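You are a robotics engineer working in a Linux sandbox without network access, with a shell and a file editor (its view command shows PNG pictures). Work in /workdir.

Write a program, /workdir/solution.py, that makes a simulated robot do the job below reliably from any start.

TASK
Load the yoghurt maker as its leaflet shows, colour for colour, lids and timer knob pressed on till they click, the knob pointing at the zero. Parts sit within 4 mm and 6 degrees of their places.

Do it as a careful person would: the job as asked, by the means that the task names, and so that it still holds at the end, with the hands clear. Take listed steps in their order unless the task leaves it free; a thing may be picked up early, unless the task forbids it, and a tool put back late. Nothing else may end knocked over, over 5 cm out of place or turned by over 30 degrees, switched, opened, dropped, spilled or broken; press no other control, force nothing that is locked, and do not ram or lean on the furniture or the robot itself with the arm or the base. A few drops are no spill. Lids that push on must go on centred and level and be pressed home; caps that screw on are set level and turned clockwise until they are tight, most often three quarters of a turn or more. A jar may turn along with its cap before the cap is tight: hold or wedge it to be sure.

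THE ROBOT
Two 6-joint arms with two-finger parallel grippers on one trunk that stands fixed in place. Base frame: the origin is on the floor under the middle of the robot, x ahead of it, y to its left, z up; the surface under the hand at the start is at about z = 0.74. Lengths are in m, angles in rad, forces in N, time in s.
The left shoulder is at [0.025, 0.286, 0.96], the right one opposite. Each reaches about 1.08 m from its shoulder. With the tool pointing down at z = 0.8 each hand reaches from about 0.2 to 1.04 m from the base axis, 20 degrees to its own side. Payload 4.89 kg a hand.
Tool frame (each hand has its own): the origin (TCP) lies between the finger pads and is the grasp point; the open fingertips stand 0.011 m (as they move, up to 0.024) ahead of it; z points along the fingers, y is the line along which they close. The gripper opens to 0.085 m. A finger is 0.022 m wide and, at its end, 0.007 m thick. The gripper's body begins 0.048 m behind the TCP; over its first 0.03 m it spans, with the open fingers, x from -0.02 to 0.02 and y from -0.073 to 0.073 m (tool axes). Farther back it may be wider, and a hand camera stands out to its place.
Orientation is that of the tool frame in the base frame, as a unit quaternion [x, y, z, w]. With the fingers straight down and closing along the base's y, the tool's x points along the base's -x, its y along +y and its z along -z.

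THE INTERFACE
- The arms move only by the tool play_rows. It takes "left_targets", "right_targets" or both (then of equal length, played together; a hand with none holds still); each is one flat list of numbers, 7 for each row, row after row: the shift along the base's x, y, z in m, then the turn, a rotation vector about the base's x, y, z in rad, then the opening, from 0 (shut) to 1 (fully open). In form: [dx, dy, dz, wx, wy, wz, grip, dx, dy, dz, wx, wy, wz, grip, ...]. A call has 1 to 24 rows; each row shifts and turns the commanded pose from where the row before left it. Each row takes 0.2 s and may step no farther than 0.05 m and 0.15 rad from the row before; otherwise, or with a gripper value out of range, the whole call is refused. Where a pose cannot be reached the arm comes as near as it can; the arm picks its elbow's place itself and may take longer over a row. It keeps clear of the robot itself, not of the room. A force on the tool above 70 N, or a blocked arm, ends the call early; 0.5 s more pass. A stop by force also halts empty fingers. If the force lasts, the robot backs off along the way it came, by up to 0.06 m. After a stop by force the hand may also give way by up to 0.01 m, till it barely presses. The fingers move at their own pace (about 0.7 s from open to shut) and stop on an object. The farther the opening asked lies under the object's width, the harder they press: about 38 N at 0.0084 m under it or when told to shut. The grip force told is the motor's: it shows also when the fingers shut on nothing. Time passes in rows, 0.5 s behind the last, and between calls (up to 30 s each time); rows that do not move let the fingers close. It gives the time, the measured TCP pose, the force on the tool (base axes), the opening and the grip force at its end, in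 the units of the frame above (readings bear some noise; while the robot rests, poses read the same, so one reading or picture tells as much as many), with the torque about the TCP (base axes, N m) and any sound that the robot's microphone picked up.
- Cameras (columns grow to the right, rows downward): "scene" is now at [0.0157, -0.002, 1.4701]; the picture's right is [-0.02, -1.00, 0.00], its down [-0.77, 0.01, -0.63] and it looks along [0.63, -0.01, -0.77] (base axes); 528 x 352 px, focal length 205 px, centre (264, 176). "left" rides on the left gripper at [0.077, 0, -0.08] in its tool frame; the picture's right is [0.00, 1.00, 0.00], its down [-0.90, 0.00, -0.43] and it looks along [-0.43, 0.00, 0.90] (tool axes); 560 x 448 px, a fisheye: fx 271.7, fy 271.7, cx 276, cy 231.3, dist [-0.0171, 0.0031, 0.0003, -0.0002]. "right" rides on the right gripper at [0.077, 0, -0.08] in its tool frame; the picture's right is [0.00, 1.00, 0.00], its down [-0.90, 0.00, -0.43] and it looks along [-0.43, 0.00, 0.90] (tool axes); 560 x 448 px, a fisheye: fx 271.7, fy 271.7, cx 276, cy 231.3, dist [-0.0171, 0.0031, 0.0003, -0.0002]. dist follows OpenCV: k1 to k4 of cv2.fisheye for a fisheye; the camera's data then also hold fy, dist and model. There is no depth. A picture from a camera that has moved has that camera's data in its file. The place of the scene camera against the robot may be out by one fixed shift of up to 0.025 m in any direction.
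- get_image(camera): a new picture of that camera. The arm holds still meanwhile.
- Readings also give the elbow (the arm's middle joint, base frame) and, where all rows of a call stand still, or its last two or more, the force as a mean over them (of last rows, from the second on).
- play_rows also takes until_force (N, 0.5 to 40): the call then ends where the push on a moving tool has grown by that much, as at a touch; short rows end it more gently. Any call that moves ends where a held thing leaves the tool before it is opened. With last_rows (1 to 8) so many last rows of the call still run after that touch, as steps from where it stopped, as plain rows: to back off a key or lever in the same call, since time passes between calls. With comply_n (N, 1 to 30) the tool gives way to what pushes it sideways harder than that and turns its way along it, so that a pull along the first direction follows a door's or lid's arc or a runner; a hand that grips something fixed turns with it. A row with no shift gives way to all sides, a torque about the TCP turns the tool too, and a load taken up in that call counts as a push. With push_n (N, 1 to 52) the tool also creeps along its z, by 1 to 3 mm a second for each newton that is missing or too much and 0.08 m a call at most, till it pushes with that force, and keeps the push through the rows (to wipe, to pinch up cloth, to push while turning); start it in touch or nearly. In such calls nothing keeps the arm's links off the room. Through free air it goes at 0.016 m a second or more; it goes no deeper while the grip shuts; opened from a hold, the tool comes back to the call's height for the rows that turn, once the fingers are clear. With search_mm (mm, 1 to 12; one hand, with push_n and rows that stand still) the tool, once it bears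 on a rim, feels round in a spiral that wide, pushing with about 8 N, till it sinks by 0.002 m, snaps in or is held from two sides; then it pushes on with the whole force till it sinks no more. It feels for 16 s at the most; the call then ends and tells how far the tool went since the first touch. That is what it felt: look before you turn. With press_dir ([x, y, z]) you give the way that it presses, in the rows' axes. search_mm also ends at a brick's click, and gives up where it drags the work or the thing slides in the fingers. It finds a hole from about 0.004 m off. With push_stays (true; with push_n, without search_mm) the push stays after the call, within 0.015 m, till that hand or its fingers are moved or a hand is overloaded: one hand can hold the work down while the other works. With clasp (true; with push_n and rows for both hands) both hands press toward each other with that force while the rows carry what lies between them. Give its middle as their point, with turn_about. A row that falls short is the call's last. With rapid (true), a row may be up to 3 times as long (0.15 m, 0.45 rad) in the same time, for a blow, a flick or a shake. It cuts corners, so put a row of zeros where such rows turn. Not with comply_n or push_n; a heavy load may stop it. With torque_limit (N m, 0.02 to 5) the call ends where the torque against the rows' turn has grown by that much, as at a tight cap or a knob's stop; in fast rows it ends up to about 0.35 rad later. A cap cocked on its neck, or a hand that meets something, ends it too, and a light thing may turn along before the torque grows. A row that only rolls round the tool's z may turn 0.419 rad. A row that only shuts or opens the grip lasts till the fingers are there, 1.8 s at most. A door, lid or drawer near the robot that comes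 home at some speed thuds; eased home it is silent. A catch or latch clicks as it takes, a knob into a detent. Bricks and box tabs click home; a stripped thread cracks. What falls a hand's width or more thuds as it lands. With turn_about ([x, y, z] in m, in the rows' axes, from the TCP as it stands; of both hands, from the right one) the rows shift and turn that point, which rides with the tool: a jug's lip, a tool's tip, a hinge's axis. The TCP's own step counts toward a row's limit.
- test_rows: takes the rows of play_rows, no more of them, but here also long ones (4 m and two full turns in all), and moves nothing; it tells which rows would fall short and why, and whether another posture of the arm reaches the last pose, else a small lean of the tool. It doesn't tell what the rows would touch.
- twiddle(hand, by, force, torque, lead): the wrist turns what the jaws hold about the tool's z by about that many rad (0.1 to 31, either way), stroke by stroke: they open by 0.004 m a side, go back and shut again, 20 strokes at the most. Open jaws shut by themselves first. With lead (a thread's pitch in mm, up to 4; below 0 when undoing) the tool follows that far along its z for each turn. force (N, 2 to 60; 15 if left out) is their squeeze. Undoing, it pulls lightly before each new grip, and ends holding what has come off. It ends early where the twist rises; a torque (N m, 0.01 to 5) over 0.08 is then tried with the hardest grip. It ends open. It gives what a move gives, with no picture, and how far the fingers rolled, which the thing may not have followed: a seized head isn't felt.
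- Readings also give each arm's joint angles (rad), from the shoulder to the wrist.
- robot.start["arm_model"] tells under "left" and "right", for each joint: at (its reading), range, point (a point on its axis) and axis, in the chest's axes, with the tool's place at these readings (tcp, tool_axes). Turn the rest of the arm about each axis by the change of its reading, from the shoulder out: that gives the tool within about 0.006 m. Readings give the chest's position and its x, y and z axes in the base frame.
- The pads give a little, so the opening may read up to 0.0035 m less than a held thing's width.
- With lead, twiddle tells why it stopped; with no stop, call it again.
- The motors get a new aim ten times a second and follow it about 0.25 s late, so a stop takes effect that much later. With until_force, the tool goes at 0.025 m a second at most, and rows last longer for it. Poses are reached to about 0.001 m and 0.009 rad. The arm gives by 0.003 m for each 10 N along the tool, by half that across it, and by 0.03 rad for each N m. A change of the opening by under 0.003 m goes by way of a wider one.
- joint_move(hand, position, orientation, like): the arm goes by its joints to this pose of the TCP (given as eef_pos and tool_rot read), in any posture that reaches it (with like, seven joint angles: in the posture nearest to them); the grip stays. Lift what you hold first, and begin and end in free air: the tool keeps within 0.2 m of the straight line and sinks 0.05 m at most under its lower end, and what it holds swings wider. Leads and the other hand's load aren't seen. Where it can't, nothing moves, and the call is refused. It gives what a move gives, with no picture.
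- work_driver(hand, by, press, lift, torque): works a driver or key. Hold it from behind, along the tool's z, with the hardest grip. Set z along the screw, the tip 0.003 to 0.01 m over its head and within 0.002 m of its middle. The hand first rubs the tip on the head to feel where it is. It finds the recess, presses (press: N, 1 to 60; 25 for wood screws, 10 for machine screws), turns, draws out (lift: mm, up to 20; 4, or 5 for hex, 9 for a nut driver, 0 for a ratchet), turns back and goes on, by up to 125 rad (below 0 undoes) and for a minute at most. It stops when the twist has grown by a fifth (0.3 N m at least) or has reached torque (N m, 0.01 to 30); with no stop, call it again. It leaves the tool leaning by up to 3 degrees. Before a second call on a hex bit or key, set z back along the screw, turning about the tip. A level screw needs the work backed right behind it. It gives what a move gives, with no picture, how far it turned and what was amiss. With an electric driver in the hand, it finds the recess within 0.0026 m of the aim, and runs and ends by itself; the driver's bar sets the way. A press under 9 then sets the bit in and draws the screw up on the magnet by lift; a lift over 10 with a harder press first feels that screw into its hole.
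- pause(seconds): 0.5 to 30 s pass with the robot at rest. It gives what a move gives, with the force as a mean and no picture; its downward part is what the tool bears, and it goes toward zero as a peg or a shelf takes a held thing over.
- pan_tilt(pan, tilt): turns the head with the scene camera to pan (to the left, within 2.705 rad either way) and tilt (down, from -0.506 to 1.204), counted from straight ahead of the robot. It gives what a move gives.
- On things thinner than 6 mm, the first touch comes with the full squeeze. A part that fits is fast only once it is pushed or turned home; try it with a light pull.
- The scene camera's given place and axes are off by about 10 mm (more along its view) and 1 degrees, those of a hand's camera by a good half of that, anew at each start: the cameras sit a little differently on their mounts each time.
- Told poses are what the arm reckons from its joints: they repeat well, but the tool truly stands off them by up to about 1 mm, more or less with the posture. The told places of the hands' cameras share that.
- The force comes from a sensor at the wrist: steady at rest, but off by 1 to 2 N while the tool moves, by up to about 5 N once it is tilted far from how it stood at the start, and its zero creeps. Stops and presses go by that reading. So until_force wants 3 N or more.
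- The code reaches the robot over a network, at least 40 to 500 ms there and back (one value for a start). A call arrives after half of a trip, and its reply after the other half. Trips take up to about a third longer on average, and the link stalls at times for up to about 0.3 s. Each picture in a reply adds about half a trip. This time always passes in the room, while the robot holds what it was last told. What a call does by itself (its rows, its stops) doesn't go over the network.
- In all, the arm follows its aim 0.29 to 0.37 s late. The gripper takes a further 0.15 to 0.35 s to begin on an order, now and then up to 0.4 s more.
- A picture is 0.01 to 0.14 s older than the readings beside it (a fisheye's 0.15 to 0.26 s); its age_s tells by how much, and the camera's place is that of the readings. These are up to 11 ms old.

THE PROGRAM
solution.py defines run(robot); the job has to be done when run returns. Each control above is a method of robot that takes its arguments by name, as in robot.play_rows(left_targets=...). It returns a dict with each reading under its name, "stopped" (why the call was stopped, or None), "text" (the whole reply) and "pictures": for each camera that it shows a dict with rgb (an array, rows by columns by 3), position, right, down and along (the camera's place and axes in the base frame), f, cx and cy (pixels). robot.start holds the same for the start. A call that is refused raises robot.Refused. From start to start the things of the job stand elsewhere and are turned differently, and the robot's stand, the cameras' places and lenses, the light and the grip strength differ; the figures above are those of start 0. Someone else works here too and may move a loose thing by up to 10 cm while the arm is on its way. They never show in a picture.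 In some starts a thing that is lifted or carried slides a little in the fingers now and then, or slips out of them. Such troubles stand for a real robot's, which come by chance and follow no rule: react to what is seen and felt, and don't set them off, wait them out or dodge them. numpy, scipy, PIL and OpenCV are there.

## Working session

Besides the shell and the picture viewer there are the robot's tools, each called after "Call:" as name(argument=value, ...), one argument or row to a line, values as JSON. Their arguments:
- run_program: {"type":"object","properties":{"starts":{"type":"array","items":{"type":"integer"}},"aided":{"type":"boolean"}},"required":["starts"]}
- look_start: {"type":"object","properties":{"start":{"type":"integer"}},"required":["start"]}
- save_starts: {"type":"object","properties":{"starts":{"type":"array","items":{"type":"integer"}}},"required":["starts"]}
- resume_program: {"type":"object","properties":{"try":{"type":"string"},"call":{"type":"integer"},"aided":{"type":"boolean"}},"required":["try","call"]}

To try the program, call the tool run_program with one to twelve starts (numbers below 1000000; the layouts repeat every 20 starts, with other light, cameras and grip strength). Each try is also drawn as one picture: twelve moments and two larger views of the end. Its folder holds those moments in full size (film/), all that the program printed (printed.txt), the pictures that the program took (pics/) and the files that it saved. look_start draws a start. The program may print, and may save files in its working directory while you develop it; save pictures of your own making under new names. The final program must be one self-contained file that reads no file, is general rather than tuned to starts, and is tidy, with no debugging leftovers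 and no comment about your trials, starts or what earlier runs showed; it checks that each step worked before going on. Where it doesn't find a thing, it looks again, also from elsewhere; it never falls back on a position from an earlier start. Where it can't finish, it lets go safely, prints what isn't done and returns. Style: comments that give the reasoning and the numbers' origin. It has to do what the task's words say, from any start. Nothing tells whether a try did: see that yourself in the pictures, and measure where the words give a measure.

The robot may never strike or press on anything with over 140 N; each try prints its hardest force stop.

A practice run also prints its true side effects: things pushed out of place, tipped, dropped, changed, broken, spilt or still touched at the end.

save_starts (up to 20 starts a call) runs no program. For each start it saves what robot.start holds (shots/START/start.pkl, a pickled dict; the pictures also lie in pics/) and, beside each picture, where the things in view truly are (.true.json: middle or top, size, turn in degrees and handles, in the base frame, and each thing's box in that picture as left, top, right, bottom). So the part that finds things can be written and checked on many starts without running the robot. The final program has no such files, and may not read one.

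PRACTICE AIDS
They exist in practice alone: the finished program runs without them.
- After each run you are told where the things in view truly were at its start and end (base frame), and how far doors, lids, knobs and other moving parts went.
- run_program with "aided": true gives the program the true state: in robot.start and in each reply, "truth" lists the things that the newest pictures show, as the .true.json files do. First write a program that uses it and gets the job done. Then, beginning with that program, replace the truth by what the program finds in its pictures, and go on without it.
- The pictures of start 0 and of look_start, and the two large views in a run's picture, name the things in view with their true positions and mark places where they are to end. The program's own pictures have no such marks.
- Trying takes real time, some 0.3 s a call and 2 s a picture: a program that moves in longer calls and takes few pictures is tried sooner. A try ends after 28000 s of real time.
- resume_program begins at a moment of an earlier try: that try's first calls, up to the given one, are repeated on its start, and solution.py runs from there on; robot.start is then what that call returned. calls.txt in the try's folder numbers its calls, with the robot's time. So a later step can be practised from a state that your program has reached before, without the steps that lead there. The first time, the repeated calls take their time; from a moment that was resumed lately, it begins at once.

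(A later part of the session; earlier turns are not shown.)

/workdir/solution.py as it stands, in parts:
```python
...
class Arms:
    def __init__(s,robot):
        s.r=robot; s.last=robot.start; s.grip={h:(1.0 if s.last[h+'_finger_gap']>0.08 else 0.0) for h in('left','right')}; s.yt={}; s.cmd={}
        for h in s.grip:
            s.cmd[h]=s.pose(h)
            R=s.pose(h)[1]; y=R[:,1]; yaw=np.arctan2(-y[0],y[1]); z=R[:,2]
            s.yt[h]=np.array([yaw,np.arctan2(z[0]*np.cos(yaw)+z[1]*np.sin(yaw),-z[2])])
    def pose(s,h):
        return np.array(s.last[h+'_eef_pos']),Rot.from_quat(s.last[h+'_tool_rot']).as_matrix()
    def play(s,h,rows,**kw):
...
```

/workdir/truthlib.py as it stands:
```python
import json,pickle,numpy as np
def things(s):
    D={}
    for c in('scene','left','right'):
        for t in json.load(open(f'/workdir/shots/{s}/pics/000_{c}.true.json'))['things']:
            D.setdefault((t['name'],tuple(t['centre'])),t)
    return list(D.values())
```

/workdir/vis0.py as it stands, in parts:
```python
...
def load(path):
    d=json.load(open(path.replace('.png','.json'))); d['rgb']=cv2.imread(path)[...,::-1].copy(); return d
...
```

View /workdir/v/a.png

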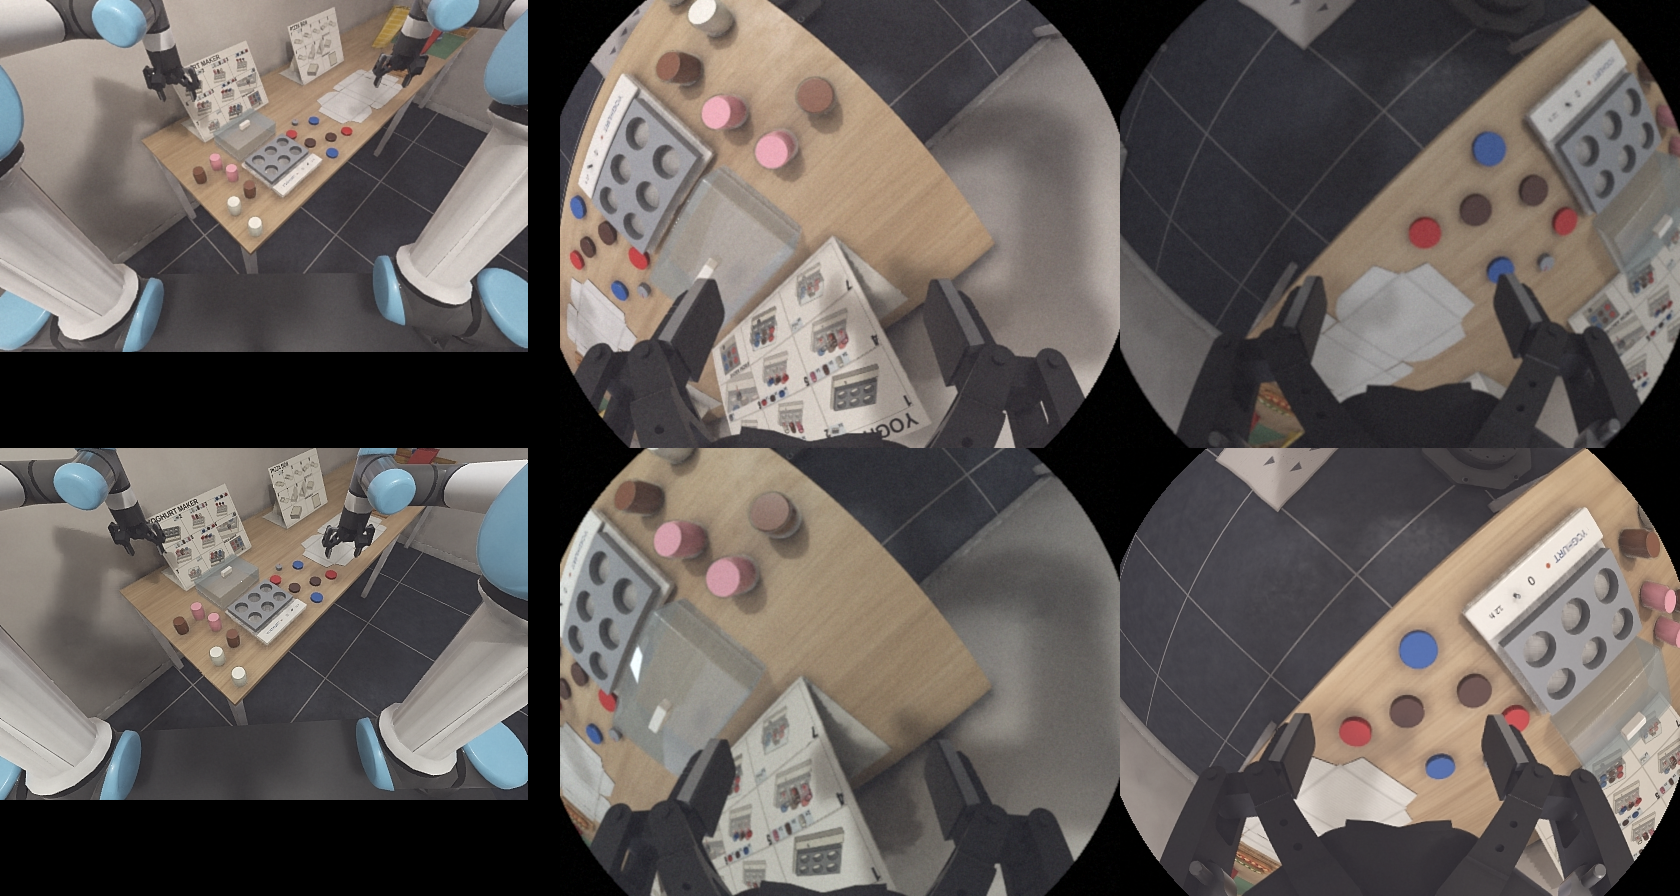

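```bash
cd /workdir; mkdir -p src; cat > src/a_head.py <<'E'
"""Load the yoghurt maker: six pots, their lids, the timer knob and the hood."""
from dataclasses import dataclass, replace

import cv2
import numpy as np
from scipy.ndimage import map_coordinates, maximum_filter
from scipy.optimize import least_squares
from scipy.spatial import ConvexHull
from scipy.spatial.transform import Rotation

TABLE = 0.74
UP = np.array([0.0, 0.0, 1.0])


def wrap(angle):
    return (angle + np.pi) % (2 * np.pi) - np.pi


def spin(yaw):
    c, s = np.cos(yaw), np.sin(yaw)
    return np.array([[c, -s, 0.0], [s, c, 0.0], [0.0, 0.0, 1.0]])


def ring(radius, z, x=0.0, y=0.0, count=48):
    """A level circle, as rows of point and outward normal."""
    a = np.linspace(0, 2 * np.pi, count, endpoint=False)
    normal = np.stack([np.cos(a), np.sin(a), 0 * a], 1)
    return np.hstack([normal * radius + [x, y, z], normal])


def frame(x0, x1, y0, y1, z, step=0.005):
    """A level rectangle, as rows of point and outward normal."""
    xs = np.arange(x0 + step / 2, x1 - step / 4, step)
    ys = np.arange(y0 + step / 2, y1 - step / 4, step)
    return np.array([[x, y, z, 0, s, 0] for y, s in ((y0, -1), (y1, 1)) for x in xs]
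                    + [[x, y, z, s, 0, 0] for x, s in ((x0, -1), (x1, 1)) for y in ys])
E
cat > t1.py <<'E'
import sys,time,pickle,json
exec(open('src/a_head.py').read())
from truthlib import things
class View:
    def __init__(s,d):
        s.rgb=d['rgb']; s.p=np.array(d['position'],float)
        s.A=Rotation.from_matrix(np.array([d['right'],d['down'],d['along']],float).T).as_matrix()
        s.f=np.array([d['f'],d.get('fy',d['f'])]); s.c=np.array([d['cx'],d['cy']]); s.k=d.get('dist')
        s.lab=cv2.cvtColor(cv2.GaussianBlur(s.rgb.astype(np.float32)/255,(0,0),0.7),cv2.COLOR_RGB2Lab)
    def project(s,P):
        q=(P-s.p)@s.A; r=np.hypot(q[...,0],q[...,1])+1e-12
        if s.k is None: return q[...,:2]/np.maximum(q[...,2:],1e-6)*s.f+s.c
        t=np.arctan2(r,q[...,2]); k=s.k; t2=t*t
        return q[...,:2]*(t*(1+t2*(k[0]+t2*(k[1]+t2*(k[2]+t2*k[3]))))/r)[...,None]*s.f+s.c
def field(v,c,half,z,res,eps=2.0):
    a=np.arange(-half,half+1)*res
    X,Y=np.meshgrid(c[0]+a,c[1]+a); uv=v.project(np.stack([X,Y,X*0+z],-1)).astype(np.float32)
    lab=cv2.GaussianBlur(cv2.remap(v.lab,uv,None,cv2.INTER_LINEAR,borderMode=cv2.BORDER_CONSTANT,borderValue=(np.nan,)*3),(0,0),0.8)
    gy,gx=np.gradient(lab,axis=(0,1))
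    return np.nan_to_num(np.stack([(gx*gx-gy*gy).sum(-1),2*(gx*gy).sum(-1)],-1)/((gx*gx+gy*gy).sum(-1)+eps**2)[...,None])
def search(v,shape,c,span,yaws,res):
    r=int(np.hypot(shape[:,0],shape[:,1]).max()/res)+2; n=int(span/res)
    F={z:field(v,c,n+r,TABLE+z,res) for z in set(shape[:,2])}
    out=[]
    for yaw in yaws:
        sc=0
        for z,f in F.items():
            S=shape[shape[:,2]==z]; P=np.rint(S[:,:3]@spin(yaw).T/res).astype(int)+r; a=2*(np.arctan2(S[:,4],S[:,3])+yaw)
            K=np.zeros((2*r+1,2*r+1,2),np.float32); np.add.at(K,(P[:,1],P[:,0]),np.stack([np.cos(a),np.sin(a)],1))
            sc=sc+cv2.matchTemplate(f,K,cv2.TM_CCORR)
        out.append(sc/len(shape))
    out=np.array(out); k,j,i=np.unravel_index(out.argmax(),out.shape)
    far=out.copy(); far[np.abs(wrap(yaws-yaws[k]))<0.3,max(0,j-5):j+6,max(0,i-5):i+6]=0
    return out.max(),c[0]+(i-n)*res,c[1]+(j-n)*res,yaws[k],far.max()
W=[(i*0.0715,j*0.03575) for j in(1,-1) for i in(-1,0,1)]
M=np.vstack([ring(0.0258,0.042,x,y,24) for x,y in W]+[frame(-.111,.111,-.075,.075,0.042),frame(-.119,.119,-.137,-.0885,0.03)])
for s in range(0,60):
    T=things(s%20)+things(s%20+20)+things(s%20+40); d=pickle.load(open(f'shots/{s}/start.pkl','rb'))
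    m=[t for t in T if t['name']=='yoghurt maker'][0]; a=np.radians(m['yaw']); o=np.array(m['centre'][:2])+0.027*np.array([-np.sin(a),np.cos(a)])
    line=''
    for c in('scene','left','right'):
        t=time.time(); r=search(View(d['pictures'][c]),M,(0.6,0),0.35,np.radians(np.arange(-180,180,4)),0.004)
        line+=f' | {r[0]:.2f} ({r[4]:.2f}) {1000*np.hypot(r[1]-o[0],r[2]-o[1]):4.0f} {np.degrees(wrap(r[3]-a)):4.0f}'
    print(s,line,round(time.time()-t,1))
E
python3 t1.py
```

```text
0  | 0.65 (0.56)   52    1 | 0.75 (0.59)    8    1 | 0.77 (0.63)    3    1 0.8
1  | 0.65 (0.52)   30   -3 | 0.77 (0.61)    5    1 | 0.75 (0.53)    9    1 0.7
2  | 0.65 (0.53)   15    1 | 0.78 (0.63)   10    1 | 0.75 (0.57)   11    1 0.8
3  | 0.66 (0.51)   14    1 | 0.78 (0.62)    7    1 | 0.73 (0.59)    4    1 0.9
4  | 0.68 (0.54)   18    1 | 0.57 (0.54)    5    1 | 0.69 (0.47)    7    1 1.0
5  | 0.70 (0.57)   20    1 | 0.73 (0.55)   17    1 | 0.75 (0.58)    3    1 0.9
6  | 0.59 (0.49)   33    1 | 0.76 (0.60)    1    1 | 0.78 (0.61)    1    1 1.0
7  | 0.64 (0.53)   16   -3 | 0.63 (0.45)   11    1 | 0.62 (0.45)    7    1 0.8
8  | 0.63 (0.52)    7    1 | 0.77 (0.60)   11    1 | 0.77 (0.64)    5    1 0.8
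9  | 0.75 (0.60)   42    1 | 0.78 (0.58)    2    1 | 0.68 (0.48)   11    1 0.9
10  | 0.76 (0.62)   17    1 | 0.77 (0.62)    1    1 | 0.72 (0.55)   11    1 0.9
11  | 0.70 (0.56)   39    1 | 0.82 (0.66)    4    1 | 0.77 (0.62)   11    1 0.7
12  | 0.71 (0.54)   33    1 | 0.62 (0.51)   21    1 | 0.78 (0.62)    8    1 0.7
13  | 0.69 (0.50)   11    1 | 0.48 (0.48)    5    1 | 0.74 (0.59)    3    1 0.7
14  | 0.67 (0.55)   38    1 | 0.65 (0.59)    1    1 | 0.72 (0.53)   15    1 0.8
15  | 0.75 (0.60)   34    1 | 0.81 (0.67)   17    1 | 0.76 (0.54)   10    1 0.7
16  | 0.66 (0.48)   35    1 | 0.69 (0.56)    7    1 | 0.62 (0.46)    7    1 0.7
17  | 0.78 (0.58)   24    1 | 0.78 (0.61)    9    1 | 0.81 (0.65)    7    1 0.8
18  | 0.72 (0.57)   15   -2 | 0.76 (0.62)    3    2 | 0.72 (0.59)    6   -2 0.8
19  | 0.73 (0.57)   12    1 | 0.76 (0.63)    9    1 | 0.69 (0.50)    4    1 0.8
20  | 0.71 (0.57)   34    1 | 0.73 (0.57)    6    1 | 0.67 (0.51)    4    1 0.7
21  | 0.72 (0.57)   24   -3 | 0.79 (0.63)   12    1 | 0.75 (0.58)    9    1 0.7
22  | 0.70 (0.50)   24    1 | 0.77 (0.56)    3    1 | 0.70 (0.55)    1    1 0.7
23  | 0.57 (0.49)   41    1 | 0.74 (0.52)   13    1 | 0.71 (0.55)    5    1 0.8
24  | 0.72 (0.56)   35    1 | 0.71 (0.56)    7    1 | 0.78 (0.63)    4    1 0.8
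25  | 0.65 (0.56)   23    1 | 0.70 (0.60)    8    1 | 0.71 (0.57)   11    1 0.9
26  | 0.78 (0.61)   16    1 | 0.78 (0.62)    1    1 | 0.81 (0.64)   14    1 0.9
27  | 0.73 (0.57)   14    1 | 0.58 (0.47)    8    1 | 0.60 (0.42)   11    1 0.8
28  | 0.62 (0.51)   34    1 | 0.80 (0.60)    3    1 | 0.73 (0.54)    7    1 0.8
29  | 0.70 (0.55)   13    1 | 0.70 (0.52)    4    1 | 0.73 (0.54)   12    1 0.8
30  | 0.70 (0.56)   12    1 | 0.76 (0.58)   12    1 | 0.78 (0.62)    8    1 0.8
31  | 0.68 (0.51)   22    1 | 0.70 (0.55)    6    1 | 0.71 (0.52)   14   -3 0.8
32  | 0.72 (0.57)   20    1 | 0.78 (0.61)    8    1 | 0.80 (0.66)    3    1 0.9
33  | 0.71 (0.52)   30   -3 | 0.76 (0.58)    3    1 | 0.77 (0.65)    9    1 0.8
34  | 0.65 (0.50)    5    1 | 0.74 (0.55)    9    1 | 0.70 (0.51)    9    1 0.8
35  | 0.70 (0.58)   20    1 | 0.76 (0.60)    5    1 | 0.81 (0.62)    1    1 0.8
36  | 0.59 (0.48)   27    1 | 0.78 (0.63)    6    1 | 0.67 (0.51)    5    1 0.9
37  | 0.74 (0.61)   25    1 | 0.79 (0.66)    5    1 | 0.78 (0.60)    1    1 0.8
38  | 0.77 (0.62)   27    2 | 0.69 (0.59)    8   -2 | 0.75 (0.68)    3   -2 0.8
39  | 0.74 (0.59)   36    1 | 0.71 (0.51)    5    1 | 0.78 (0.62)    7    1 0.8
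40  | 0.69 (0.55)   28    1 | 0.70 (0.56)    6    1 | 0.73 (0.60)    6    1 0.8
41  | 0.65 (0.52)   30    1 | 0.75 (0.56)    3    1 | 0.69 (0.48)   14    1 0.8
42  | 0.60 (0.50)    9    1 | 0.78 (0.60)    3    1 | 0.75 (0.56)    8    1 0.8
43  | 0.69 (0.54)   10    1 | 0.75 (0.59)   12    1 | 0.77 (0.59)    3    1 0.9
44  | 0.66 (0.54)   34    1 | 0.80 (0.61)   14    1 | 0.71 (0.50)    4    1 0.8
45  | 0.71 (0.60)   30    1 | 0.75 (0.60)   13    1 | 0.80 (0.66)   13    1 0.9
46  | 0.78 (0.61)   13    1 | 0.78 (0.61)    4    1 | 0.84 (0.68)    8    1 0.9
47  | 0.74 (0.56)   40    1 | 0.78 (0.64)    9    1 | 0.76 (0.60)   14    1 0.8
48  | 0.75 (0.58)   10   -3 | 0.75 (0.58)   10    1 | 0.80 (0.64)    7    1 0.9
49  | 0.64 (0.51)    5    1 | 0.62 (0.51)   12    1 | 0.68 (0.48)    6    1 0.8
50  | 0.69 (0.55)   23   -3 | 0.73 (0.61)    9    1 | 0.77 (0.63)    6    1 0.6
51  | 0.71 (0.54)   21    1 | 0.60 (0.52)   22    1 | 0.75 (0.60)    7    1 0.8
52  | 0.58 (0.48)   33    1 | 0.76 (0.58)    3    1 | 0.79 (0.63)   11    1 0.8
53  | 0.71 (0.53)   11    1 | 0.71 (0.57)    6    1 | 0.65 (0.52)    9    1 0.7
54  | 0.60 (0.52)   24    1 | 0.76 (0.62)    7    1 | 0.73 (0.60)    5    1 0.8
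55  | 0.57 (0.48)   15   -3 | 0.73 (0.55)    1    1 | 0.79 (0.59)    5    1 0.8
56  | 0.65 (0.56)   27    1 | 0.76 (0.58)   14    1 | 0.78 (0.62)    3    1 0.7
57  | 0.75 (0.61)    9    1 | 0.76 (0.59)   11    1 | 0.69 (0.53)    7    1 0.7
58  | 0.55 (0.48)   28   -2 | 0.52 (0.49)   10    2 | 0.66 (0.59)   12    2 0.8
59  | 0.76 (0.61)   32    1 | 0.74 (0.58)    6   -3 | 0.78 (0.64)    7    1 0.7
```

```bash
cd /workdir; rm -rf src; cat > sol.py <<'E'
"""Load the yoghurt maker: six pots, their lids, the timer knob and the hood."""
from dataclasses import dataclass, replace

import cv2
import numpy as np
from scipy.ndimage import map_coordinates, maximum_filter, maximum_filter1d
from scipy.optimize import least_squares
from scipy.spatial import ConvexHull
from scipy.spatial.transform import Rotation

TABLE = 0.74
UP = np.array([0.0, 0.0, 1.0])


class Trouble(Exception):
    """A step did not go as planned."""


def wrap(angle):
    return (angle + np.pi) % (2 * np.pi) - np.pi


def spin(yaw):
    c, s = np.cos(yaw), np.sin(yaw)
    return np.array([[c, -s, 0.0], [s, c, 0.0], [0.0, 0.0, 1.0]])


def apart(a, b):
    return np.hypot(a[0] - b[0], a[1] - b[1])


# ------------------------------------------------------------------ the parts

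def ring(radius, z, x=0.0, y=0.0, count=48):
    """A level circle, as rows of point and outward normal."""
    a = np.linspace(0, 2 * np.pi, count, endpoint=False)
    normal = np.stack([np.cos(a), np.sin(a), 0 * a], 1)
    return np.hstack([normal * radius + [x, y, z], normal])


def frame(x0, x1, y0, y1, z, step=0.005):
    """A level rectangle, as rows of point and outward normal."""
    xs = np.arange(x0 + step / 2, x1 - step / 4, step)
    ys = np.arange(y0 + step / 2, y1 - step / 4, step)
    return np.array([[x, y, z, 0, s, 0] for y, s in ((y0, -1), (y1, 1)) for x in xs]
                    + [[x, y, z, s, 0, 0] for x, s in ((x0, -1), (x1, 1)) for y in ys])


@dataclass(frozen=True, eq=False)
class Kind:
    name: str
    outline: np.ndarray
    blocks: list
    width: float = 0.0
    tips: float = 0.0

    @property
    def height(self):
        return max(block[-1] for block in self.blocks)


WELLS = [(0.0715 * column, 0.03575 * row) for row in (1, -1) for column in (-1, 0, 1)]
SHAFT = (0.055, -0.113)
TRAY, CONSOLE, WELL_FLOOR = 0.042, 0.030, 0.020

MAKER = Kind('yoghurt maker',
             np.vstack([ring(0.0258, TRAY, x, y, 36) for x, y in WELLS]
                       + [frame(-0.111, 0.111, -0.075, 0.075, TRAY),
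                          frame(-0.119, 0.119, -0.137, -0.0885, CONSOLE)]),
             [(0, 0, 0.111, 0.075, 0, TRAY), (0, -0.027, 0.122, 0.113, 0, CONSOLE)])
POT = Kind('pot', ring(0.0199, 0.061), [(0, 0, 0, 0, 0.025, 0.066)], width=0.050, tips=0.032)
LID = Kind('lid', ring(0.0255, 0.014), [(0, 0, 0, 0, 0.026, 0.014)], width=0.052, tips=0.003)
KNOB = Kind('knob', ring(0.0157, 0.018), [(0, 0, 0, 0, 0.016, 0.018)], width=0.032, tips=0.003)
HOOD = Kind('hood', np.vstack([frame(-0.025, 0.025, -0.008, 0.008, 0.1, 0.002),
                               frame(-0.116, 0.116, -0.08, 0.08, 0.08, 0.01)]),
            [(0, 0, 0.116, 0.08, 0, 0.08), (0, 0, 0.025, 0.008, 0, 0.1)], width=0.016, tips=0.084)
BACKDROP = Kind('leaflets', np.zeros((0, 6)),
                [(x, 0.9 + 0.5 * rise, half, 0.585, 0, rise + 0.04)
                 for x, half in ((0, 0.245), (0.8, 0.4)) for rise in np.arange(0, 0.25, 0.04)])


@dataclass(frozen=True, eq=False)
class Thing:
    kind: Kind
    at: np.ndarray
    yaw: float = 0.0
    colour: str = ''

    def __str__(self):
        return f'{self.colour} {self.kind.name}'.strip()

    def point(self, x, y, z):
        return self.at + spin(self.yaw) @ [x, y, z]

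    def edges(self):
        turn = spin(self.yaw).T
        return self.at + self.kind.outline[:, :3] @ turn, self.kind.outline[:, 3:] @ turn

    def blocks(self):
        return [(*self.point(x, y, 0)[:2], self.yaw, half_x, half_y, radius, self.at[2] + top)
                for x, y, half_x, half_y, radius, top in self.kind.blocks]

    def shell(self):
        """Points round the thing's foot and top."""
        _, _, half_x, half_y, radius, top = self.kind.blocks[0]
        rims = [ring(radius, z, count=16) if radius else frame(-half_x, half_x, -half_y, half_y, z, 0.015)
                for z in (0, top)]
        return self.at + np.vstack(rims)[:, :3] @ spin(self.yaw).T


def distances(points, things):
    """How far each point is beside, and how far above, each block of the things."""
    x, y, yaw, half_x, half_y, radius, top = np.array([b for t in things for b in t.blocks()]).T
    dx, dy = points[:, :1] - x, points[:, 1:2] - y
    u = np.abs(dx * np.cos(yaw) + dy * np.sin(yaw)) - half_x
    v = np.abs(dy * np.cos(yaw) - dx * np.sin(yaw)) - half_y
    beside = np.hypot(np.maximum(u, 0), np.maximum(v, 0)) + np.minimum(np.maximum(u, v), 0) - radius
    return beside, points[:, 2:3] - top


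# ------------------------------------------------------------------ seeing

class View:
    """A picture with its camera's geometry."""

    def __init__(self, picture, mount=np.zeros(6)):
        self.rgb = cv2.GaussianBlur(picture['rgb'].astype(np.float32) / 255, (0, 0), 0.7)
        self.lab = cv2.cvtColor(self.rgb, cv2.COLOR_RGB2Lab)
        self.told_at = np.array(picture['position'], float)
        self.told_axes = Rotation.from_matrix(np.array([picture[k] for k in ('right', 'down', 'along')]).T)
        self.focal = np.array([picture['f'], picture.get('fy', picture['f'])])
        self.centre = np.array([picture['cx'], picture['cy']])
        self.fisheye = picture.get('dist')
        rows, columns = self.rgb.shape[:2]
        v, u = np.mgrid[:rows, :columns]
        self.clear = np.pad(np.ones((rows - 8, columns - 8), np.uint8), 4)
        if self.fisheye is not None:
            self.clear[np.hypot(u - columns / 2, v - rows / 2) > columns / 2 - 10] = 0
        self.remount(mount)

    def remount(self, mount):
        self.at = self.told_at + self.told_axes.apply(mount[:3])
        self.axes = (self.told_axes * Rotation.from_rotvec(mount[3:])).as_matrix()

    def project(self, points):
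        q = (points - self.at) @ self.axes
        if self.fisheye is None:
            return q[..., :2] / np.maximum(q[..., 2:], 1e-3) * self.focal + self.centre
        off = np.hypot(q[..., 0], q[..., 1]) + 1e-12
        angle = np.arctan2(off, q[..., 2])
        bent = angle * np.polyval([*self.fisheye[::-1], 1], np.minimum(angle, 1.5) ** 2)
        return q[..., :2] * (bent / off)[..., None] * self.focal + self.centre

    def cover(self, points):
        """Rule out the part of the picture that a body with these corners hides."""
        hull = cv2.convexHull(self.project(points).astype(np.int32))
        cv2.fillConvexPoly(self.clear, hull, 0)
        cv2.polylines(self.clear, [hull], True, 0, 7)

    def shows(self, points, others=()):
        u, v = np.moveaxis(self.project(points), -1, 0)
        shown = map_coordinates(self.clear, [v, u], order=0) > 0
        if others:
            sight = (self.at - points) / (self.at[2] - points[:, 2:])
            for rise in (0.004, 0.012, 0.022, 0.033, 0.046, 0.06):
                shown &= (np.maximum(*distances(points + rise * sight, others)) > 0.002).all(1)
        return shown

    def sample(self, image, pixels):
        return np.stack([map_coordinates(image[..., c], [pixels[..., 1], pixels[..., 0]], order=1)
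                         for c in range(3)], -1)

    def edge_map(self, grid):
        pixels = self.project(grid).astype(np.float32)
        lab = cv2.GaussianBlur(cv2.remap(self.lab, pixels, None, cv2.INTER_LINEAR), (0, 0), 0.8)
        shown = cv2.erode(cv2.remap(self.clear, pixels, None, cv2.INTER_NEAREST), np.ones((3, 3)))
        dy, dx = np.gradient(lab, axis=(0, 1))
        weight = shown / ((dx * dx + dy * dy).sum(-1) + 2.0 ** 2)
        return np.dstack([(dx * dx - dy * dy).sum(-1) * weight, 2 * (dx * dy).sum(-1) * weight, shown])

    def find_edges(self, points, normals, reach):
        pixels = self.project(points)
        along = self.project(points + 1e-4 * np.cross(normals, UP)) - pixels
        along /= np.linalg.norm(along, axis=1, keepdims=True)
        across = along[:, ::-1] * [1, -1]
        steps = np.arange(-reach - 0.75, reach + 0.76, 0.25)
        line = pixels[:, None] + across[:, None] * steps[:, None]
        profile = np.mean([self.sample(self.lab, line + k * along[:, None]) for k in (-1, 0, 1)], 0)
        slope = np.linalg.norm((profile[:, 4:] - profile[:, :-4]) * [1, 1.5, 1.5], axis=-1)
        best = slope.argmax(1)
        inner = np.clip(best, 1, slope.shape[1] - 2)
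        before, peak, after = (slope[np.arange(len(best)), inner + k] for k in (-1, 0, 1))
        offset = steps[2:-2][inner] + 0.125 * (before - after) / (before - 2 * peak + after - 1e-9)
        weight = np.where(best == inner, np.minimum(peak / 4, 1), 0)
        return pixels + across * np.clip(offset, -reach, reach)[:, None], across, weight


def search(views, kind, middle, span, yaws=(0.0,), cell=0.002, least=0.4):
    """Places within span of middle where the kind's outline matches, best first, with scores."""
    outline = kind.outline
    half, spread = int(np.hypot(*outline[:, :2].T).max() / cell) + 2, int(span / cell)
    ticks = np.arange(-half - spread, half + spread + 1) * cell
    plane = np.dstack([*np.meshgrid(ticks, ticks), np.zeros((len(ticks),) * 2)]) + middle
    scores = np.zeros((len(yaws), 2 * spread + 1, 2 * spread + 1))
    for z in set(outline[:, 2]):
        total = sum(view.edge_map(plane + z * UP) for view in views)
        edges = (total[..., :2] / np.maximum(total[..., 2:], min(2, len(views)))).astype(np.float32)
        level = outline[outline[:, 2] == z]
        for score, yaw in zip(scores, yaws):
            column, row = (np.rint(level[:, :3] @ spin(yaw).T / cell).astype(int) + half).T[:2]
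            twice = 2 * (np.arctan2(level[:, 4], level[:, 3]) + yaw)
            pattern = np.zeros((2 * half + 1, 2 * half + 1, 2), np.float32)
            np.add.at(pattern, (row, column), np.stack([np.cos(twice), np.sin(twice)], 1))
            score += cv2.matchTemplate(edges, pattern, cv2.TM_CCORR) / len(outline)
    best = scores.max(0)
    peaks = np.argwhere((best == maximum_filter(best, half)) & (best > least))
    found = [(best[r, c], Thing(kind, plane[r + half, c + half], yaws[scores[:, r, c].argmax()])) for r, c in peaks]
    return sorted(found, key=lambda item: -item[0])


def misses(view, thing, seen):
    shown, pixels, across, weight = seen
    return ((view.project(thing.edges()[0][shown]) - pixels) * across).sum(1) * weight


def observe(view, thing, reach, others=()):
    points, normals = thing.edges()
    shown = view.shows(points, others)
    return (shown, *view.find_edges(points[shown], normals[shown], reach))


def agreement(views, thing, seen):
    good = sum(((np.abs(misses(v, thing, s)) < 0.8 * s[3]) * s[3]).sum() for v, s in zip(views, seen))
    return good / max(sum(s[0].sum() for s in seen), 0.3 * len(thing.kind.outline))


def fit(views, thing, free='xy', others=()):
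    """The thing moved to where its outline lies on the pictures' edges, and the share that does."""
    basis = np.eye(4)[['xyzr'.index(c) for c in free]] * [1e-3, 1e-3, 1e-3, 1e-2]

    def moved(change):
        step = change @ basis
        return replace(thing, at=thing.at + step[:3], yaw=thing.yaw + step[3])

    change = np.zeros(len(free))
    for reach in (4, 2.5, 1.5):
        seen = [observe(view, moved(change), reach, others) for view in views]
        change = least_squares(
            lambda c: np.concatenate([misses(v, moved(c), s) for v, s in zip(views, seen)] + [0.1 * c]),
            change, loss='soft_l1', f_scale=0.3).x
    return moved(change), agreement(views, moved(change), seen)


def calibrate(views, maker):
    """The camera's true seat on the hand, and the maker's place, from several pictures of the maker."""
    used, seen = [], []
    for view in views:
        for _, rough in search([view], MAKER, maker.at, 0.03, maker.yaw + np.radians([-4, -2, 0, 2, 4]))[:1]:
            used.append(view)
            seen.append(observe(view, fit([view], rough, 'xyzr')[0], 2.5))
    if len(used) < 4:
        raise Trouble('the maker shows in too few pictures')

    def apply(state):
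        for view in views:
            view.remount(state[:6] * 1e-3)
        return replace(maker, at=maker.at + [*state[6:8] * 1e-3, 0], yaw=maker.yaw + state[8] * 1e-3)

    def errors(state):
        placed = apply(state)
        return np.concatenate([misses(v, placed, s) for v, s in zip(used, seen)] + [0.05 * state[:6]])

    state = np.zeros(9)
    for reach in (2.5, 1.5, 1.5):
        state = least_squares(errors, state, loss='soft_l1', f_scale=0.3).x
        placed = apply(state)
        seen = [observe(view, placed, reach) for view in used]
    if agreement(used, placed, seen) < 0.5:
        raise Trouble('the pictures of the maker disagree')
    return state[:6] * 1e-3, placed


def pointer(view, knob):
    """The heading of the red line on the knob."""
    angles = np.radians(np.arange(360))
    rays = np.stack([np.cos(angles), np.sin(angles), 0 * angles], 1)
    points = knob.at + KNOB.height * UP + rays[:, None] * np.linspace(0.006, 0.013, 8)[:, None]
    red = view.sample(view.lab, view.project(points))[..., 1].mean(1)
    red -= np.median(red)
    line = np.maximum(red - red.max() / 2, 0) @ rays
    return np.arctan2(line[1], line[0]), red.max()


# ------------------------------------------------------------------ moving

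OPEN = 0.085
HOVER = 0.89


@dataclass(frozen=True, eq=False)
class Pose:
    at: np.ndarray
    yaw: float
    lean: float = 0.0

    @property
    def axes(self):
        c, s = np.cos(self.lean), np.sin(self.lean)
        return spin(self.yaw) @ np.array([[-c, 0, s], [0, 1, 0], [-s, 0, -c]])

    def raised(self, by):
        return replace(self, at=self.at + by * UP)

    def at_height(self, z):
        return self.raised(z - self.at[2])


def glide(start, goal, stride, turn=0.12):
    swing = abs(goal.yaw - start.yaw) + abs(goal.lean - start.lean)
    count = int(max(np.linalg.norm(goal.at - start.at) / stride, swing / turn)) + 1
    return [Pose(start.at + t * (goal.at - start.at), start.yaw + t * (goal.yaw - start.yaw),
                 start.lean + t * (goal.lean - start.lean)) for t in np.arange(1, count + 1) / count]


def fingertip(gap):
    return np.sqrt(0.0575 ** 2 - (gap / 2 - 0.0057) ** 2) - 0.033


def finger(gap, side):
    tip, inner = fingertip(gap), gap / 2
    sections = [(0.011, inner, tip), (0.011, inner + 0.007, tip), (0.011, inner + 0.014, tip - 0.008),
                (0.011, inner + 0.014, tip - 0.022), (0.011, inner, tip - 0.038),
                (0.014, inner + 0.018, tip - 0.038), (0.014, inner + 0.031, tip - 0.054),
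                (0.02, inner + 0.033, -0.05), (0.02, inner, -0.05), (0.02, 0.073, -0.075)]
    return np.array([(k * x, side * y, z) for x, y, z in sections for k in (-1, 0, 1)])


HOUSING = np.array([(0, 0, z, 0.042) for z in (-0.11, -0.15, -0.19)]
                   + [(0.082, 0, -0.098, 0.024), (0.055, 0, -0.11, 0.02), (-0.04, 0, -0.1, 0.028)])


def holding_pose(thing, yaw, lean=0.0):
    """The hand's pose with the pads on the thing's sides."""
    ahead = spin(yaw)[:, 0]
    tips = thing.at + (thing.kind.tips + 0.011 * abs(np.sin(lean))) * UP + 0.007 * np.sin(lean) * ahead
    return Pose(tips - fingertip(thing.kind.width) * Pose(tips, yaw, lean).axes[:, 2], yaw, lean)


class Arm:
    def __init__(self, robot, side):
        self.robot, self.side, self.reply = robot, side, robot.start
        self.sign = 1 if side == 'left' else -1
        self.base = np.add(robot.start['chest position'], robot.start['arm_model'][side]['point'][0])
        self.rest = Pose(np.array([0.38, 0.5 * self.sign, 1.1]), 0.0)
        self.gap = OPEN
        self.mount = np.zeros(6)
        self.load = None

    def reading(self, name):
        return self.reply[f'{self.side}_{name}']

    @property
    def pose(self):
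        _, y, z = Rotation.from_quat(self.reading('tool_rot')).as_matrix().T
        yaw = np.arctan2(-y[0], y[1])
        return self.unwound(Pose(np.array(self.reading('eef_pos')), yaw, np.arctan2(z @ spin(yaw)[:, 0], -z[2])))

    def heading(self, pose):
        x, y, _ = pose.at - 0.242 * pose.axes[:, 2] - self.base
        return np.arctan2(y, x) + self.sign * np.arcsin(min(1, 0.134 / np.hypot(x, y)))

    def unwound(self, pose):
        heading = self.heading(pose)
        return replace(pose, yaw=heading + wrap(pose.yaw - heading))

    def posture(self, pose):
        """Reach to spare, roll to spare, and the wrist as spheres."""
        x, _, z = pose.axes.T
        out, side, _ = spin(self.heading(pose)).T
        link = np.cross(z, side)
        link /= np.linalg.norm(link)
        wrist = pose.at - 0.242 * z
        bend = wrist - 0.1 * link
        span = np.hypot((bend - self.base) @ out, bend[2] - self.base[2])
        roll = np.arctan2(-x @ np.cross(link, z), -x @ link)
        centres = [wrist, bend, bend - 0.03 * link] + [bend + self.sign * d * side for d in (0.07, 0.14)]
        return min(0.817 - span, span - 0.2), 3.054 - abs(roll), np.c_[centres, [0.048] * len(centres)]

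    def reaches(self, pose, spare=0.004):
        reach, roll, _ = self.posture(pose)
        return reach > spare and roll > 0.04

    def body(self, pose, gap, load=None):
        fingers = np.vstack([finger(gap, 1), finger(gap, -1)]) @ pose.axes.T + pose.at
        points = np.vstack([fingers, load.shell()]) if load else fingers
        return np.vstack([np.c_[points, np.zeros(len(points))], self.posture(pose)[2],
                          np.c_[HOUSING[:, :3] @ pose.axes.T + pose.at, HOUSING[:, 3]]])

    def hold(self, thing):
        pose = self.pose
        self.load = replace(thing, at=(thing.at - pose.at) @ spin(pose.yaw), yaw=thing.yaw - pose.yaw)

    def carried(self, pose=None):
        pose = pose or self.pose
        return self.load and replace(self.load, at=pose.at + spin(pose.yaw) @ self.load.at,
                                     yaw=pose.yaw + self.load.yaw)

    def delivering(self, target, yaw, lean):
        return Pose(target.at - spin(yaw) @ self.load.at, yaw, lean)

    def play(self, rows, **options):
        flat = [float(value) for row in rows for value in (*row, self.gap / OPEN)]
        self.reply = self.robot.play_rows(**{f'{self.side}_targets': flat}, **options)
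        return self.reply['stopped']

    def follow(self, way, stride=0.04, **options):
        here = self.pose
        at, axes, rows = here.at, Rotation.from_quat(self.reading('tool_rot')).as_matrix(), []
        for corner in map(self.unwound, way):
            for pose in glide(here, corner, stride):
                rows.append([*pose.at - at, *Rotation.from_matrix(pose.axes @ axes.T).as_rotvec()])
                at, axes = pose.at, pose.axes
            here = corner
        rows.append(np.zeros(6))
        for first in range(0, len(rows), 24):
            if self.play(rows[first:first + 24], **options):
                return self.reply['stopped']

    def move(self, *way, **options):
        stopped = self.follow(way, **options)
        if stopped:
            raise Trouble(f'the {self.side} hand was stopped: {stopped}')

    def settle(self, pose, within=0.0004):
        for _ in range(3):
            if apart(self.pose.at, pose.at) > within:
                self.move(pose)

    def grip(self, gap):
        self.gap = float(np.clip(gap, 0, OPEN))
        self.play([np.zeros(6)])

    def lifted_way(self, corners, things):
        way = [corners[0]] + [p for a, b in zip(corners, corners[1:]) for p in glide(a, b, 0.02)]
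        floor = TABLE + 0.02 - self.load.at[2] if self.load else HOVER
        heights = []
        for pose in way:
            body = self.body(pose, self.reading('finger_gap'), self.carried(pose))
            beside, above = (d - body[:, 3:] for d in distances(body, things))
            heights.append(max(floor, pose.at[2] + np.max(0.012 - above[beside < 0.015], initial=-1)))
        heights = maximum_filter1d(heights, 3)
        if not self.load:
            heights = np.maximum(heights, [pose.at[2] for pose in way])
        return [pose.at_height(z) for pose, z in zip(way, heights)]

    def travel(self, goal, things):
        start, goal = self.pose, self.unwound(goal)
        middle = (start.at + goal.at) / 2
        hub = self.base + (middle - self.base) * min(1, 0.6 / apart(middle, self.base))
        hub[2] = middle[2]
        ways = [self.lifted_way(corners, things)
                for corners in ([start, goal], [start, replace(start, at=hub), replace(goal, at=hub), goal])]
        ways = [way for way in ways if all(self.reaches(pose, 0.001) for pose in way)]
        if not ways:
            raise Trouble(f'the {self.side} hand has no clear way')
        way = min(ways, key=lambda poses: max(pose.at[2] for pose in poses) + 0.0005 * len(poses))
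        self.move(*way, goal, stride=0.03 if self.load else 0.045)

    def look(self):
        view = View(self.robot.get_image(camera=self.side)['pictures'][self.side], self.mount)
        pose, gap = self.pose, self.reading('finger_gap')
        for side in (1, -1):
            corners = finger(gap, side)
            view.cover(corners[:18] @ pose.axes.T + pose.at)
            view.cover(np.vstack([corners[12:], [0.02, 0, -0.07]]) @ pose.axes.T + pose.at)
        return view


# ------------------------------------------------------------------ the job

POT_COLOURS, LID_COLOURS = ('pink', 'brown', 'white'), ('red', 'brown', 'blue')
STEPS = [Thing(kind, np.array([*well, z]), colour=colour)
         for row in (WELLS[:3], WELLS[3:])
         for kind, colours, z in ((POT, POT_COLOURS, WELL_FLOOR), (LID, LID_COLOURS, WELL_FLOOR + 0.056))
         for well, colour in zip(row, colours)]
STEPS += [Thing(KNOB, np.array([*SHAFT, CONSOLE]), np.pi), Thing(HOOD, np.array([0, 0, WELL_FLOOR]))]
ENTRY = {POT: 0.022, LID: 0.011, KNOB: 0.012, HOOD: 0.022}
YAWS = np.radians(np.arange(-180, 180, 7.5))
LEANS = np.radians([0, 10, -10, 18, -18, -26, -34, -42])
TIGHT, ROOMY = 0.008, 0.014


class Job:
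    def __init__(self, robot):
        self.robot = robot
        self.arms = self.left, self.right = Arm(robot, 'left'), Arm(robot, 'right')
        self.active = None
        self.maker = self.backdrop = self.area = None
        self.loose, self.done = [], []

    def place_of(self, step):
        return replace(step, at=self.maker.point(*step.at), yaw=self.maker.yaw + step.yaw)

    def things(self, but=None):
        return [self.maker, self.backdrop, *map(self.place_of, self.done),
                *(thing for thing in self.loose if thing is not but)]

    def use(self, arm):
        if self.active not in (None, arm):
            self.active.travel(self.active.rest, self.things())
        self.active = arm

    def look_from(self, arm, x, y, height, turn=0.0):
        self.use(arm)
        yaw = self.maker.yaw + turn
        pose = Pose(self.maker.point(x, y, height - 0.08) + 0.077 * spin(yaw)[:, 0], yaw)
        while arm.posture(pose)[0] < 0.015 and apart(pose.at, arm.base) > 0.5:
            pose = replace(pose, at=pose.at + 0.01 * (arm.base - pose.at) * [1, 1, 0])
        heading = arm.heading(pose)
        arm.travel(replace(pose, yaw=heading + np.clip(wrap(yaw - heading), -2.8, 2.8)), self.things())
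        return arm.look()

    def begin(self):
        views = [View(picture) for picture in self.robot.start['pictures'].values()]
        for arm in self.arms:
            arm.move(arm.pose.at_height(1.1), arm.rest)
        views.append(View(self.robot.get_image(camera='scene')['pictures']['scene']))
        found = [match for view in views
                 for match in search([view], MAKER, [0.6, 0, TABLE], 0.35, np.radians(np.arange(0, 360, 4)), 0.004)]
        self.maker = max(found, key=lambda match: match[0])[1]
        self.backdrop = replace(self.maker, kind=BACKDROP)
        for arm in self.arms:
            views = [self.look_from(arm, 0, -0.03, 0.32)]
            self.maker = search(views, MAKER, self.maker.at, 0.08, self.maker.yaw + np.radians(np.arange(-8, 9, 2)))[0][1]
            views += [self.look_from(arm, *spot) for spot in (
                (0.04, 0.0, 0.24, 1.2), (0.0, -0.04, 0.24, 2.4), (-0.05, -0.02, 0.3, 1.6),
                (-0.04, 0.02, 0.24, -0.6), (0.05, -0.03, 0.28, -1.5), (0.0, 0.03, 0.24, -2.4))]
            arm.mount, self.maker = calibrate(views, self.maker)
        self.backdrop = replace(self.maker, kind=BACKDROP)

    def survey(self):
        views = []
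        for arm in sorted(self.arms, key=lambda a: a is not self.active):
            arm.grip(OPEN)
            views += [self.look_from(arm, -arm.sign * x, y, 0.31)
                      for x, y in ((0.06, -0.04), (0.24, -0.05), (0.22, 0.12), (0.04, 0.12))]
        self.loose = self.recognise(views)
        if self.area is None:
            self.area = ConvexHull([thing.at[:2] for thing in self.loose]).equations

    def recognise(self, views):
        return []

    def refind(self, view, thing, span=0.012):
        yaws = thing.yaw + np.radians(np.arange(-6, 7, 2)) if thing.kind is HOOD else (thing.yaw,)
        for _, rough in search([view], thing.kind, thing.at, span, yaws, 0.001, 0.2)[:1]:
            exact, share = fit([view], replace(rough, colour=thing.colour), 'xyr' if thing.kind is HOOD else 'xy')
            if share > 0.4:
                return replace(exact, yaw=pointer(view, exact)[0]) if thing.kind is KNOB else exact
        raise Trouble(f'the {thing} is not where it should be')

    def effort(self, arm, thing, yaw, lean, things, play):
        """How awkward it is to hold the thing so; infinite if the arm cannot."""
        pose = holding_pose(thing, yaw, lean)
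        over = pose.at_height(max(HOVER, pose.at[2] + (0.085 if thing.kind is HOOD else 0.045)))
        (reach, roll, _), (reach_over, _, _) = arm.posture(pose), arm.posture(over)
        reach = min(reach, reach_over)
        if reach < 0.004 or roll < 0.08:
            return np.inf
        body = arm.body(pose, thing.kind.width + play)
        room = (np.maximum(*distances(body, things)) - body[:, 3:]).min(0)
        if room.min() < 0.001 or (body[:, 2] - body[:, 3])[body[:, 3] > 0].min() < TABLE + 0.015:
            return np.inf
        return (4 * np.sum(np.maximum(1 - room / 0.015, 0) ** 2) + 3 * max(1 - reach / 0.025, 0) ** 2
                + 0.1 * (3 - roll) + max(1 - roll / 0.3, 0) + 2 * abs(lean) + 0.3 * (arm is not self.active))

    def direct_plan(self, thing, target, but):
        things, plans = self.things(but), [(np.inf,)]
        turn = target.yaw - thing.yaw
        for arm in self.arms:
            for lean in LEANS[:5] if thing.kind is HOOD else (0.0,):
                yaws = thing.yaw + np.array([0, np.pi]) if thing.kind is HOOD else YAWS
                ends = yaws + turn if thing.kind in (KNOB, HOOD) else yaws
                take = np.array([self.effort(arm, thing, yaw, lean, things, ROOMY) for yaw in yaws])
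                put = np.array([self.effort(arm, target, yaw, lean, things, TIGHT)
                                + 8 * apart(target.at - 0.077 * spin(yaw)[:, 0], self.maker.at) for yaw in ends])
                i, j = ((take + put).argmin(),) * 2 if thing.kind in (KNOB, HOOD) else (take.argmin(), put.argmin())
                plans.append((take[i] + put[j], arm, yaws[i], ends[j], lean))
        return min(plans, key=lambda plan: plan[0])

    def free_spots(self, thing):
        ticks = np.arange(-0.4, 0.4, 0.015)
        spots = np.array([self.maker.point(x, y, 0) for x in ticks for y in ticks])
        spots = spots[(spots[:, :2] @ self.area[:, :2].T + self.area[:, 2]).max(1) < -0.01]
        room = distances(spots, self.things(thing))[0].min(1) - thing.kind.width / 2
        cost = np.linalg.norm(spots - thing.at, axis=1) + 10 * np.maximum(0.035 - room, 0)
        return [replace(thing, at=spots[i]) for i in np.argsort(cost) if room[i] > 0.012]

    def bring_near(self, thing, target):
        things = self.things(thing)
        grasps = [(self.effort(arm, thing, yaw, lean, things, ROOMY), arm, yaw, lean)
                  for arm in self.arms for lean in LEANS for yaw in np.radians(np.arange(-180, 180, 4))]
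        cost, arm, yaw, lean = min(grasps, key=lambda grasp: grasp[0])
        if np.isinf(cost):
            raise Trouble(f'no hand can get at the {thing}')
        for spot in self.free_spots(thing):
            if min(apart(spot.at, other.base) for other in self.arms) > 0.87:
                continue
            cost, end = min((self.effort(arm, spot, yaw + turn, lean, things, TIGHT) + abs(turn), yaw + turn)
                            for turn in np.radians(np.arange(-60, 61, 10)))
            spot = replace(spot, yaw=spot.yaw + end - yaw)
            if cost < np.inf and self.direct_plan(spot, target, thing)[0] < np.inf:
                self.pick(arm, thing, yaw, lean)
                return self.set_down(arm, spot, end)
        raise Trouble(f'there is no free spot for the {thing}')

    def pick(self, arm, thing, yaw, lean):
        self.use(arm)
        arm.grip(thing.kind.width + ROOMY)
        pose = holding_pose(thing, yaw, lean)
        arm.travel(pose.at_height(max(HOVER, pose.at[2] + 0.06)), self.things())
        seen = self.refind(arm.look(), thing)
        if thing.kind is HOOD:
            yaw += wrap(seen.yaw - thing.yaw)
        pose = holding_pose(seen, yaw, lean)
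        arm.move(pose.at_height(arm.pose.at[2]))
        arm.move(pose, stride=0.01, until_force=6)
        seen = self.refind(arm.look(), seen, 0.006)
        arm.settle(holding_pose(seen, yaw, lean), 0.0008)
        arm.grip(thing.kind.width - 0.012)
        if abs(arm.reading('finger_gap') - thing.kind.width + 0.001) > 0.003:
            raise Trouble(f'the fingers did not close on the {thing}')
        self.loose.remove(thing)
        pose = arm.pose
        across = pose.axes[:, 1]
        arm.hold(replace(seen, at=seen.at + across * ((pose.at - seen.at) @ across)))
        arm.move(pose.raised(0.015), stride=0.01)

    def check_load(self, arm, view):
        held = arm.carried()
        seen = self.refind(view, held, 0.01)
        arm.hold(seen)
        view.cover(seen.shell()) if seen.kind is not HOOD else None

    def check_maker(self, view):
        others = [thing for thing in self.things()[2:]]
        maker, share = fit([view], self.maker, 'xyr', others)
        if share < 0.4:
            raise Trouble('the maker is not where it was')
        self.maker = maker

    def release(self, arm):
        thing = arm.carried()
        arm.grip(thing.kind.width + TIGHT)
        arm.load = None
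        arm.move(arm.pose.at_height(max(HOVER, arm.pose.at[2] + 0.05)), stride=0.02)
        return thing

    def set_down(self, arm, spot, yaw):
        pose = arm.delivering(spot, yaw, arm.pose.lean)
        arm.travel(pose.raised(0.02), self.things())
        arm.follow([pose.raised(-0.006)], stride=0.003, until_force=4)
        thing = self.release(arm)
        self.loose.append(replace(thing, at=np.array([*thing.at[:2], TABLE])))
        return self.loose[-1]

    def insert(self, arm, step, yaw, lean):
        kind, target = step.kind, self.place_of(step)
        pose = arm.delivering(target, yaw, lean)
        arm.travel(pose.at_height(max(HOVER, pose.at[2] + (0.082 if kind is HOOD else 0))), self.things())
        view = arm.look()
        self.check_load(arm, view)
        self.check_maker(view)
        target = self.place_of(step)
        if kind in (KNOB, HOOD):
            error = wrap(target.yaw - arm.load.yaw - yaw)
            yaw += error if kind is KNOB else wrap(2 * error) / 2
        pose = arm.delivering(target, yaw, lean)
        arm.move(pose.at_height(arm.pose.at[2]))
        arm.move(pose.raised(ENTRY[kind] + 0.004), stride=0.01, until_force=6)
        arm.settle(pose.raised(ENTRY[kind] + 0.004))
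        arm.follow([pose.raised(-0.005)], stride=0.003, until_force=5)
        clicked = 'snap' in arm.reply['text']
        short = arm.pose.at[2] - pose.at[2]
        if kind in (POT, HOOD) and short > 0.004:
            arm.play([np.zeros(6)] * 2, push_n=10, search_mm=6, press_dir=[0, 0, -1])
        for force in (10, 18) if kind in (LID, KNOB) else ():
            if not clicked:
                arm.play([np.zeros(6)] * 5, push_n=force)
                clicked = 'snap' in arm.reply['text']
        short = arm.pose.at[2] - pose.at[2]
        if short > 0.004 or (kind in (LID, KNOB) and not clicked):
            raise Trouble(f'the {step} did not go home')
        self.release(arm)
        self.done.append(step)
        self.refind(arm.look(), target, 0.004)

    def do(self, step):
        target = self.place_of(step)
        options = [thing for thing in self.loose if (thing.kind, thing.colour) == (step.kind, step.colour)]
        if not options:
            raise Trouble(f'no {step} is in sight')
        if step.kind is HOOD:
            target = replace(target, yaw=options[0].yaw + wrap(2 * (target.yaw - options[0].yaw)) / 2)
        plan, thing = min(((self.direct_plan(t, target, t), t) for t in options),
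                          key=lambda option: (option[0][0], apart(option[1].at, target.at)))
        if np.isinf(plan[0]):
            thing = self.bring_near(thing, target)
            plan = self.direct_plan(thing, target, thing)
            if np.isinf(plan[0]):
                raise Trouble(f'no hand can bring the {thing} to its place')
        _, arm, yaw, end, lean = plan
        self.pick(arm, thing, yaw, lean)
        self.insert(arm, step, end, lean)

    def recover(self):
        arm = self.active
        if arm.load and arm.reading('finger_gap') > arm.gap + 0.006:
            arm.move(arm.pose.raised(0.03))
            spot = self.free_spots(arm.carried())[0]
            self.set_down(arm, spot, arm.pose.yaw)
        arm.load = None
        arm.follow([arm.pose.at_height(max(HOVER, arm.pose.at[2]))])
        self.survey()

    def work(self):
        self.begin()
        self.survey()
        for step in STEPS:
            for _ in range(3):
                try:
                    self.do(step)
                except Trouble as trouble:
                    print(f'{step}: {trouble}')
                    self.recover()
                if step in self.done:
                    break
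            else:
                break
        self.use(None)


def run(robot):
    Job(robot).work()
E
cat > devtail.py <<'E'


# ======================= development wrapper =======================
import pickle, traceback, time as _time, sys as _sys
KINDS={'yoghurt pot':POT,'pot lid':LID,'timer knob':KNOB,'clear hood':HOOD,'yoghurt maker':MAKER}
def true_things(truth):
    out=[]
    for t in (truth['things'] if isinstance(truth,dict) else truth or []):
        for n,k in KINDS.items():
            if t['name'].endswith(n) and 'centre' in t:
                yaw=np.radians(t['yaw'])+(np.pi if k is KNOB else 0); c=np.array(t['centre'],float)
                at=c-[0,0,t['size'][2]/2]
                if k is MAKER: at=np.array([*(c+spin(yaw)@[0,0.027,0])[:2],TABLE])
                th=Thing(k,at,yaw,t['name'].split()[0] if k in(POT,LID) else ''); object.__setattr__(th,'tilt',t.get('tilt',0)); out.append(th)
    return out
def plain(t): return t and (t.kind.name,t.at.tolist(),float(t.yaw),t.colour)
class Spy:
    Refused=Exception
    def __init__(s,robot): s.r=robot; s.start=robot.start; s.n=0; s.log=[]; s.truth=true_things(robot.start.get('truth')); s.known={}; s.job=None; s.Refused=robot.Refused; s.calls=[]
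    def __getattr__(s,name):
        def call(**kw):
            r=getattr(s.r,name)(**kw); s.n+=1
            f=_sys._getframe(1); stack=[]
            while f: stack.append(f.f_code.co_name); f=f.f_back
            stack=[x for x in stack if x not in('call','play','follow','move','look','work','run','<module>','<listcomp>')][:3]
            if name=='get_image':
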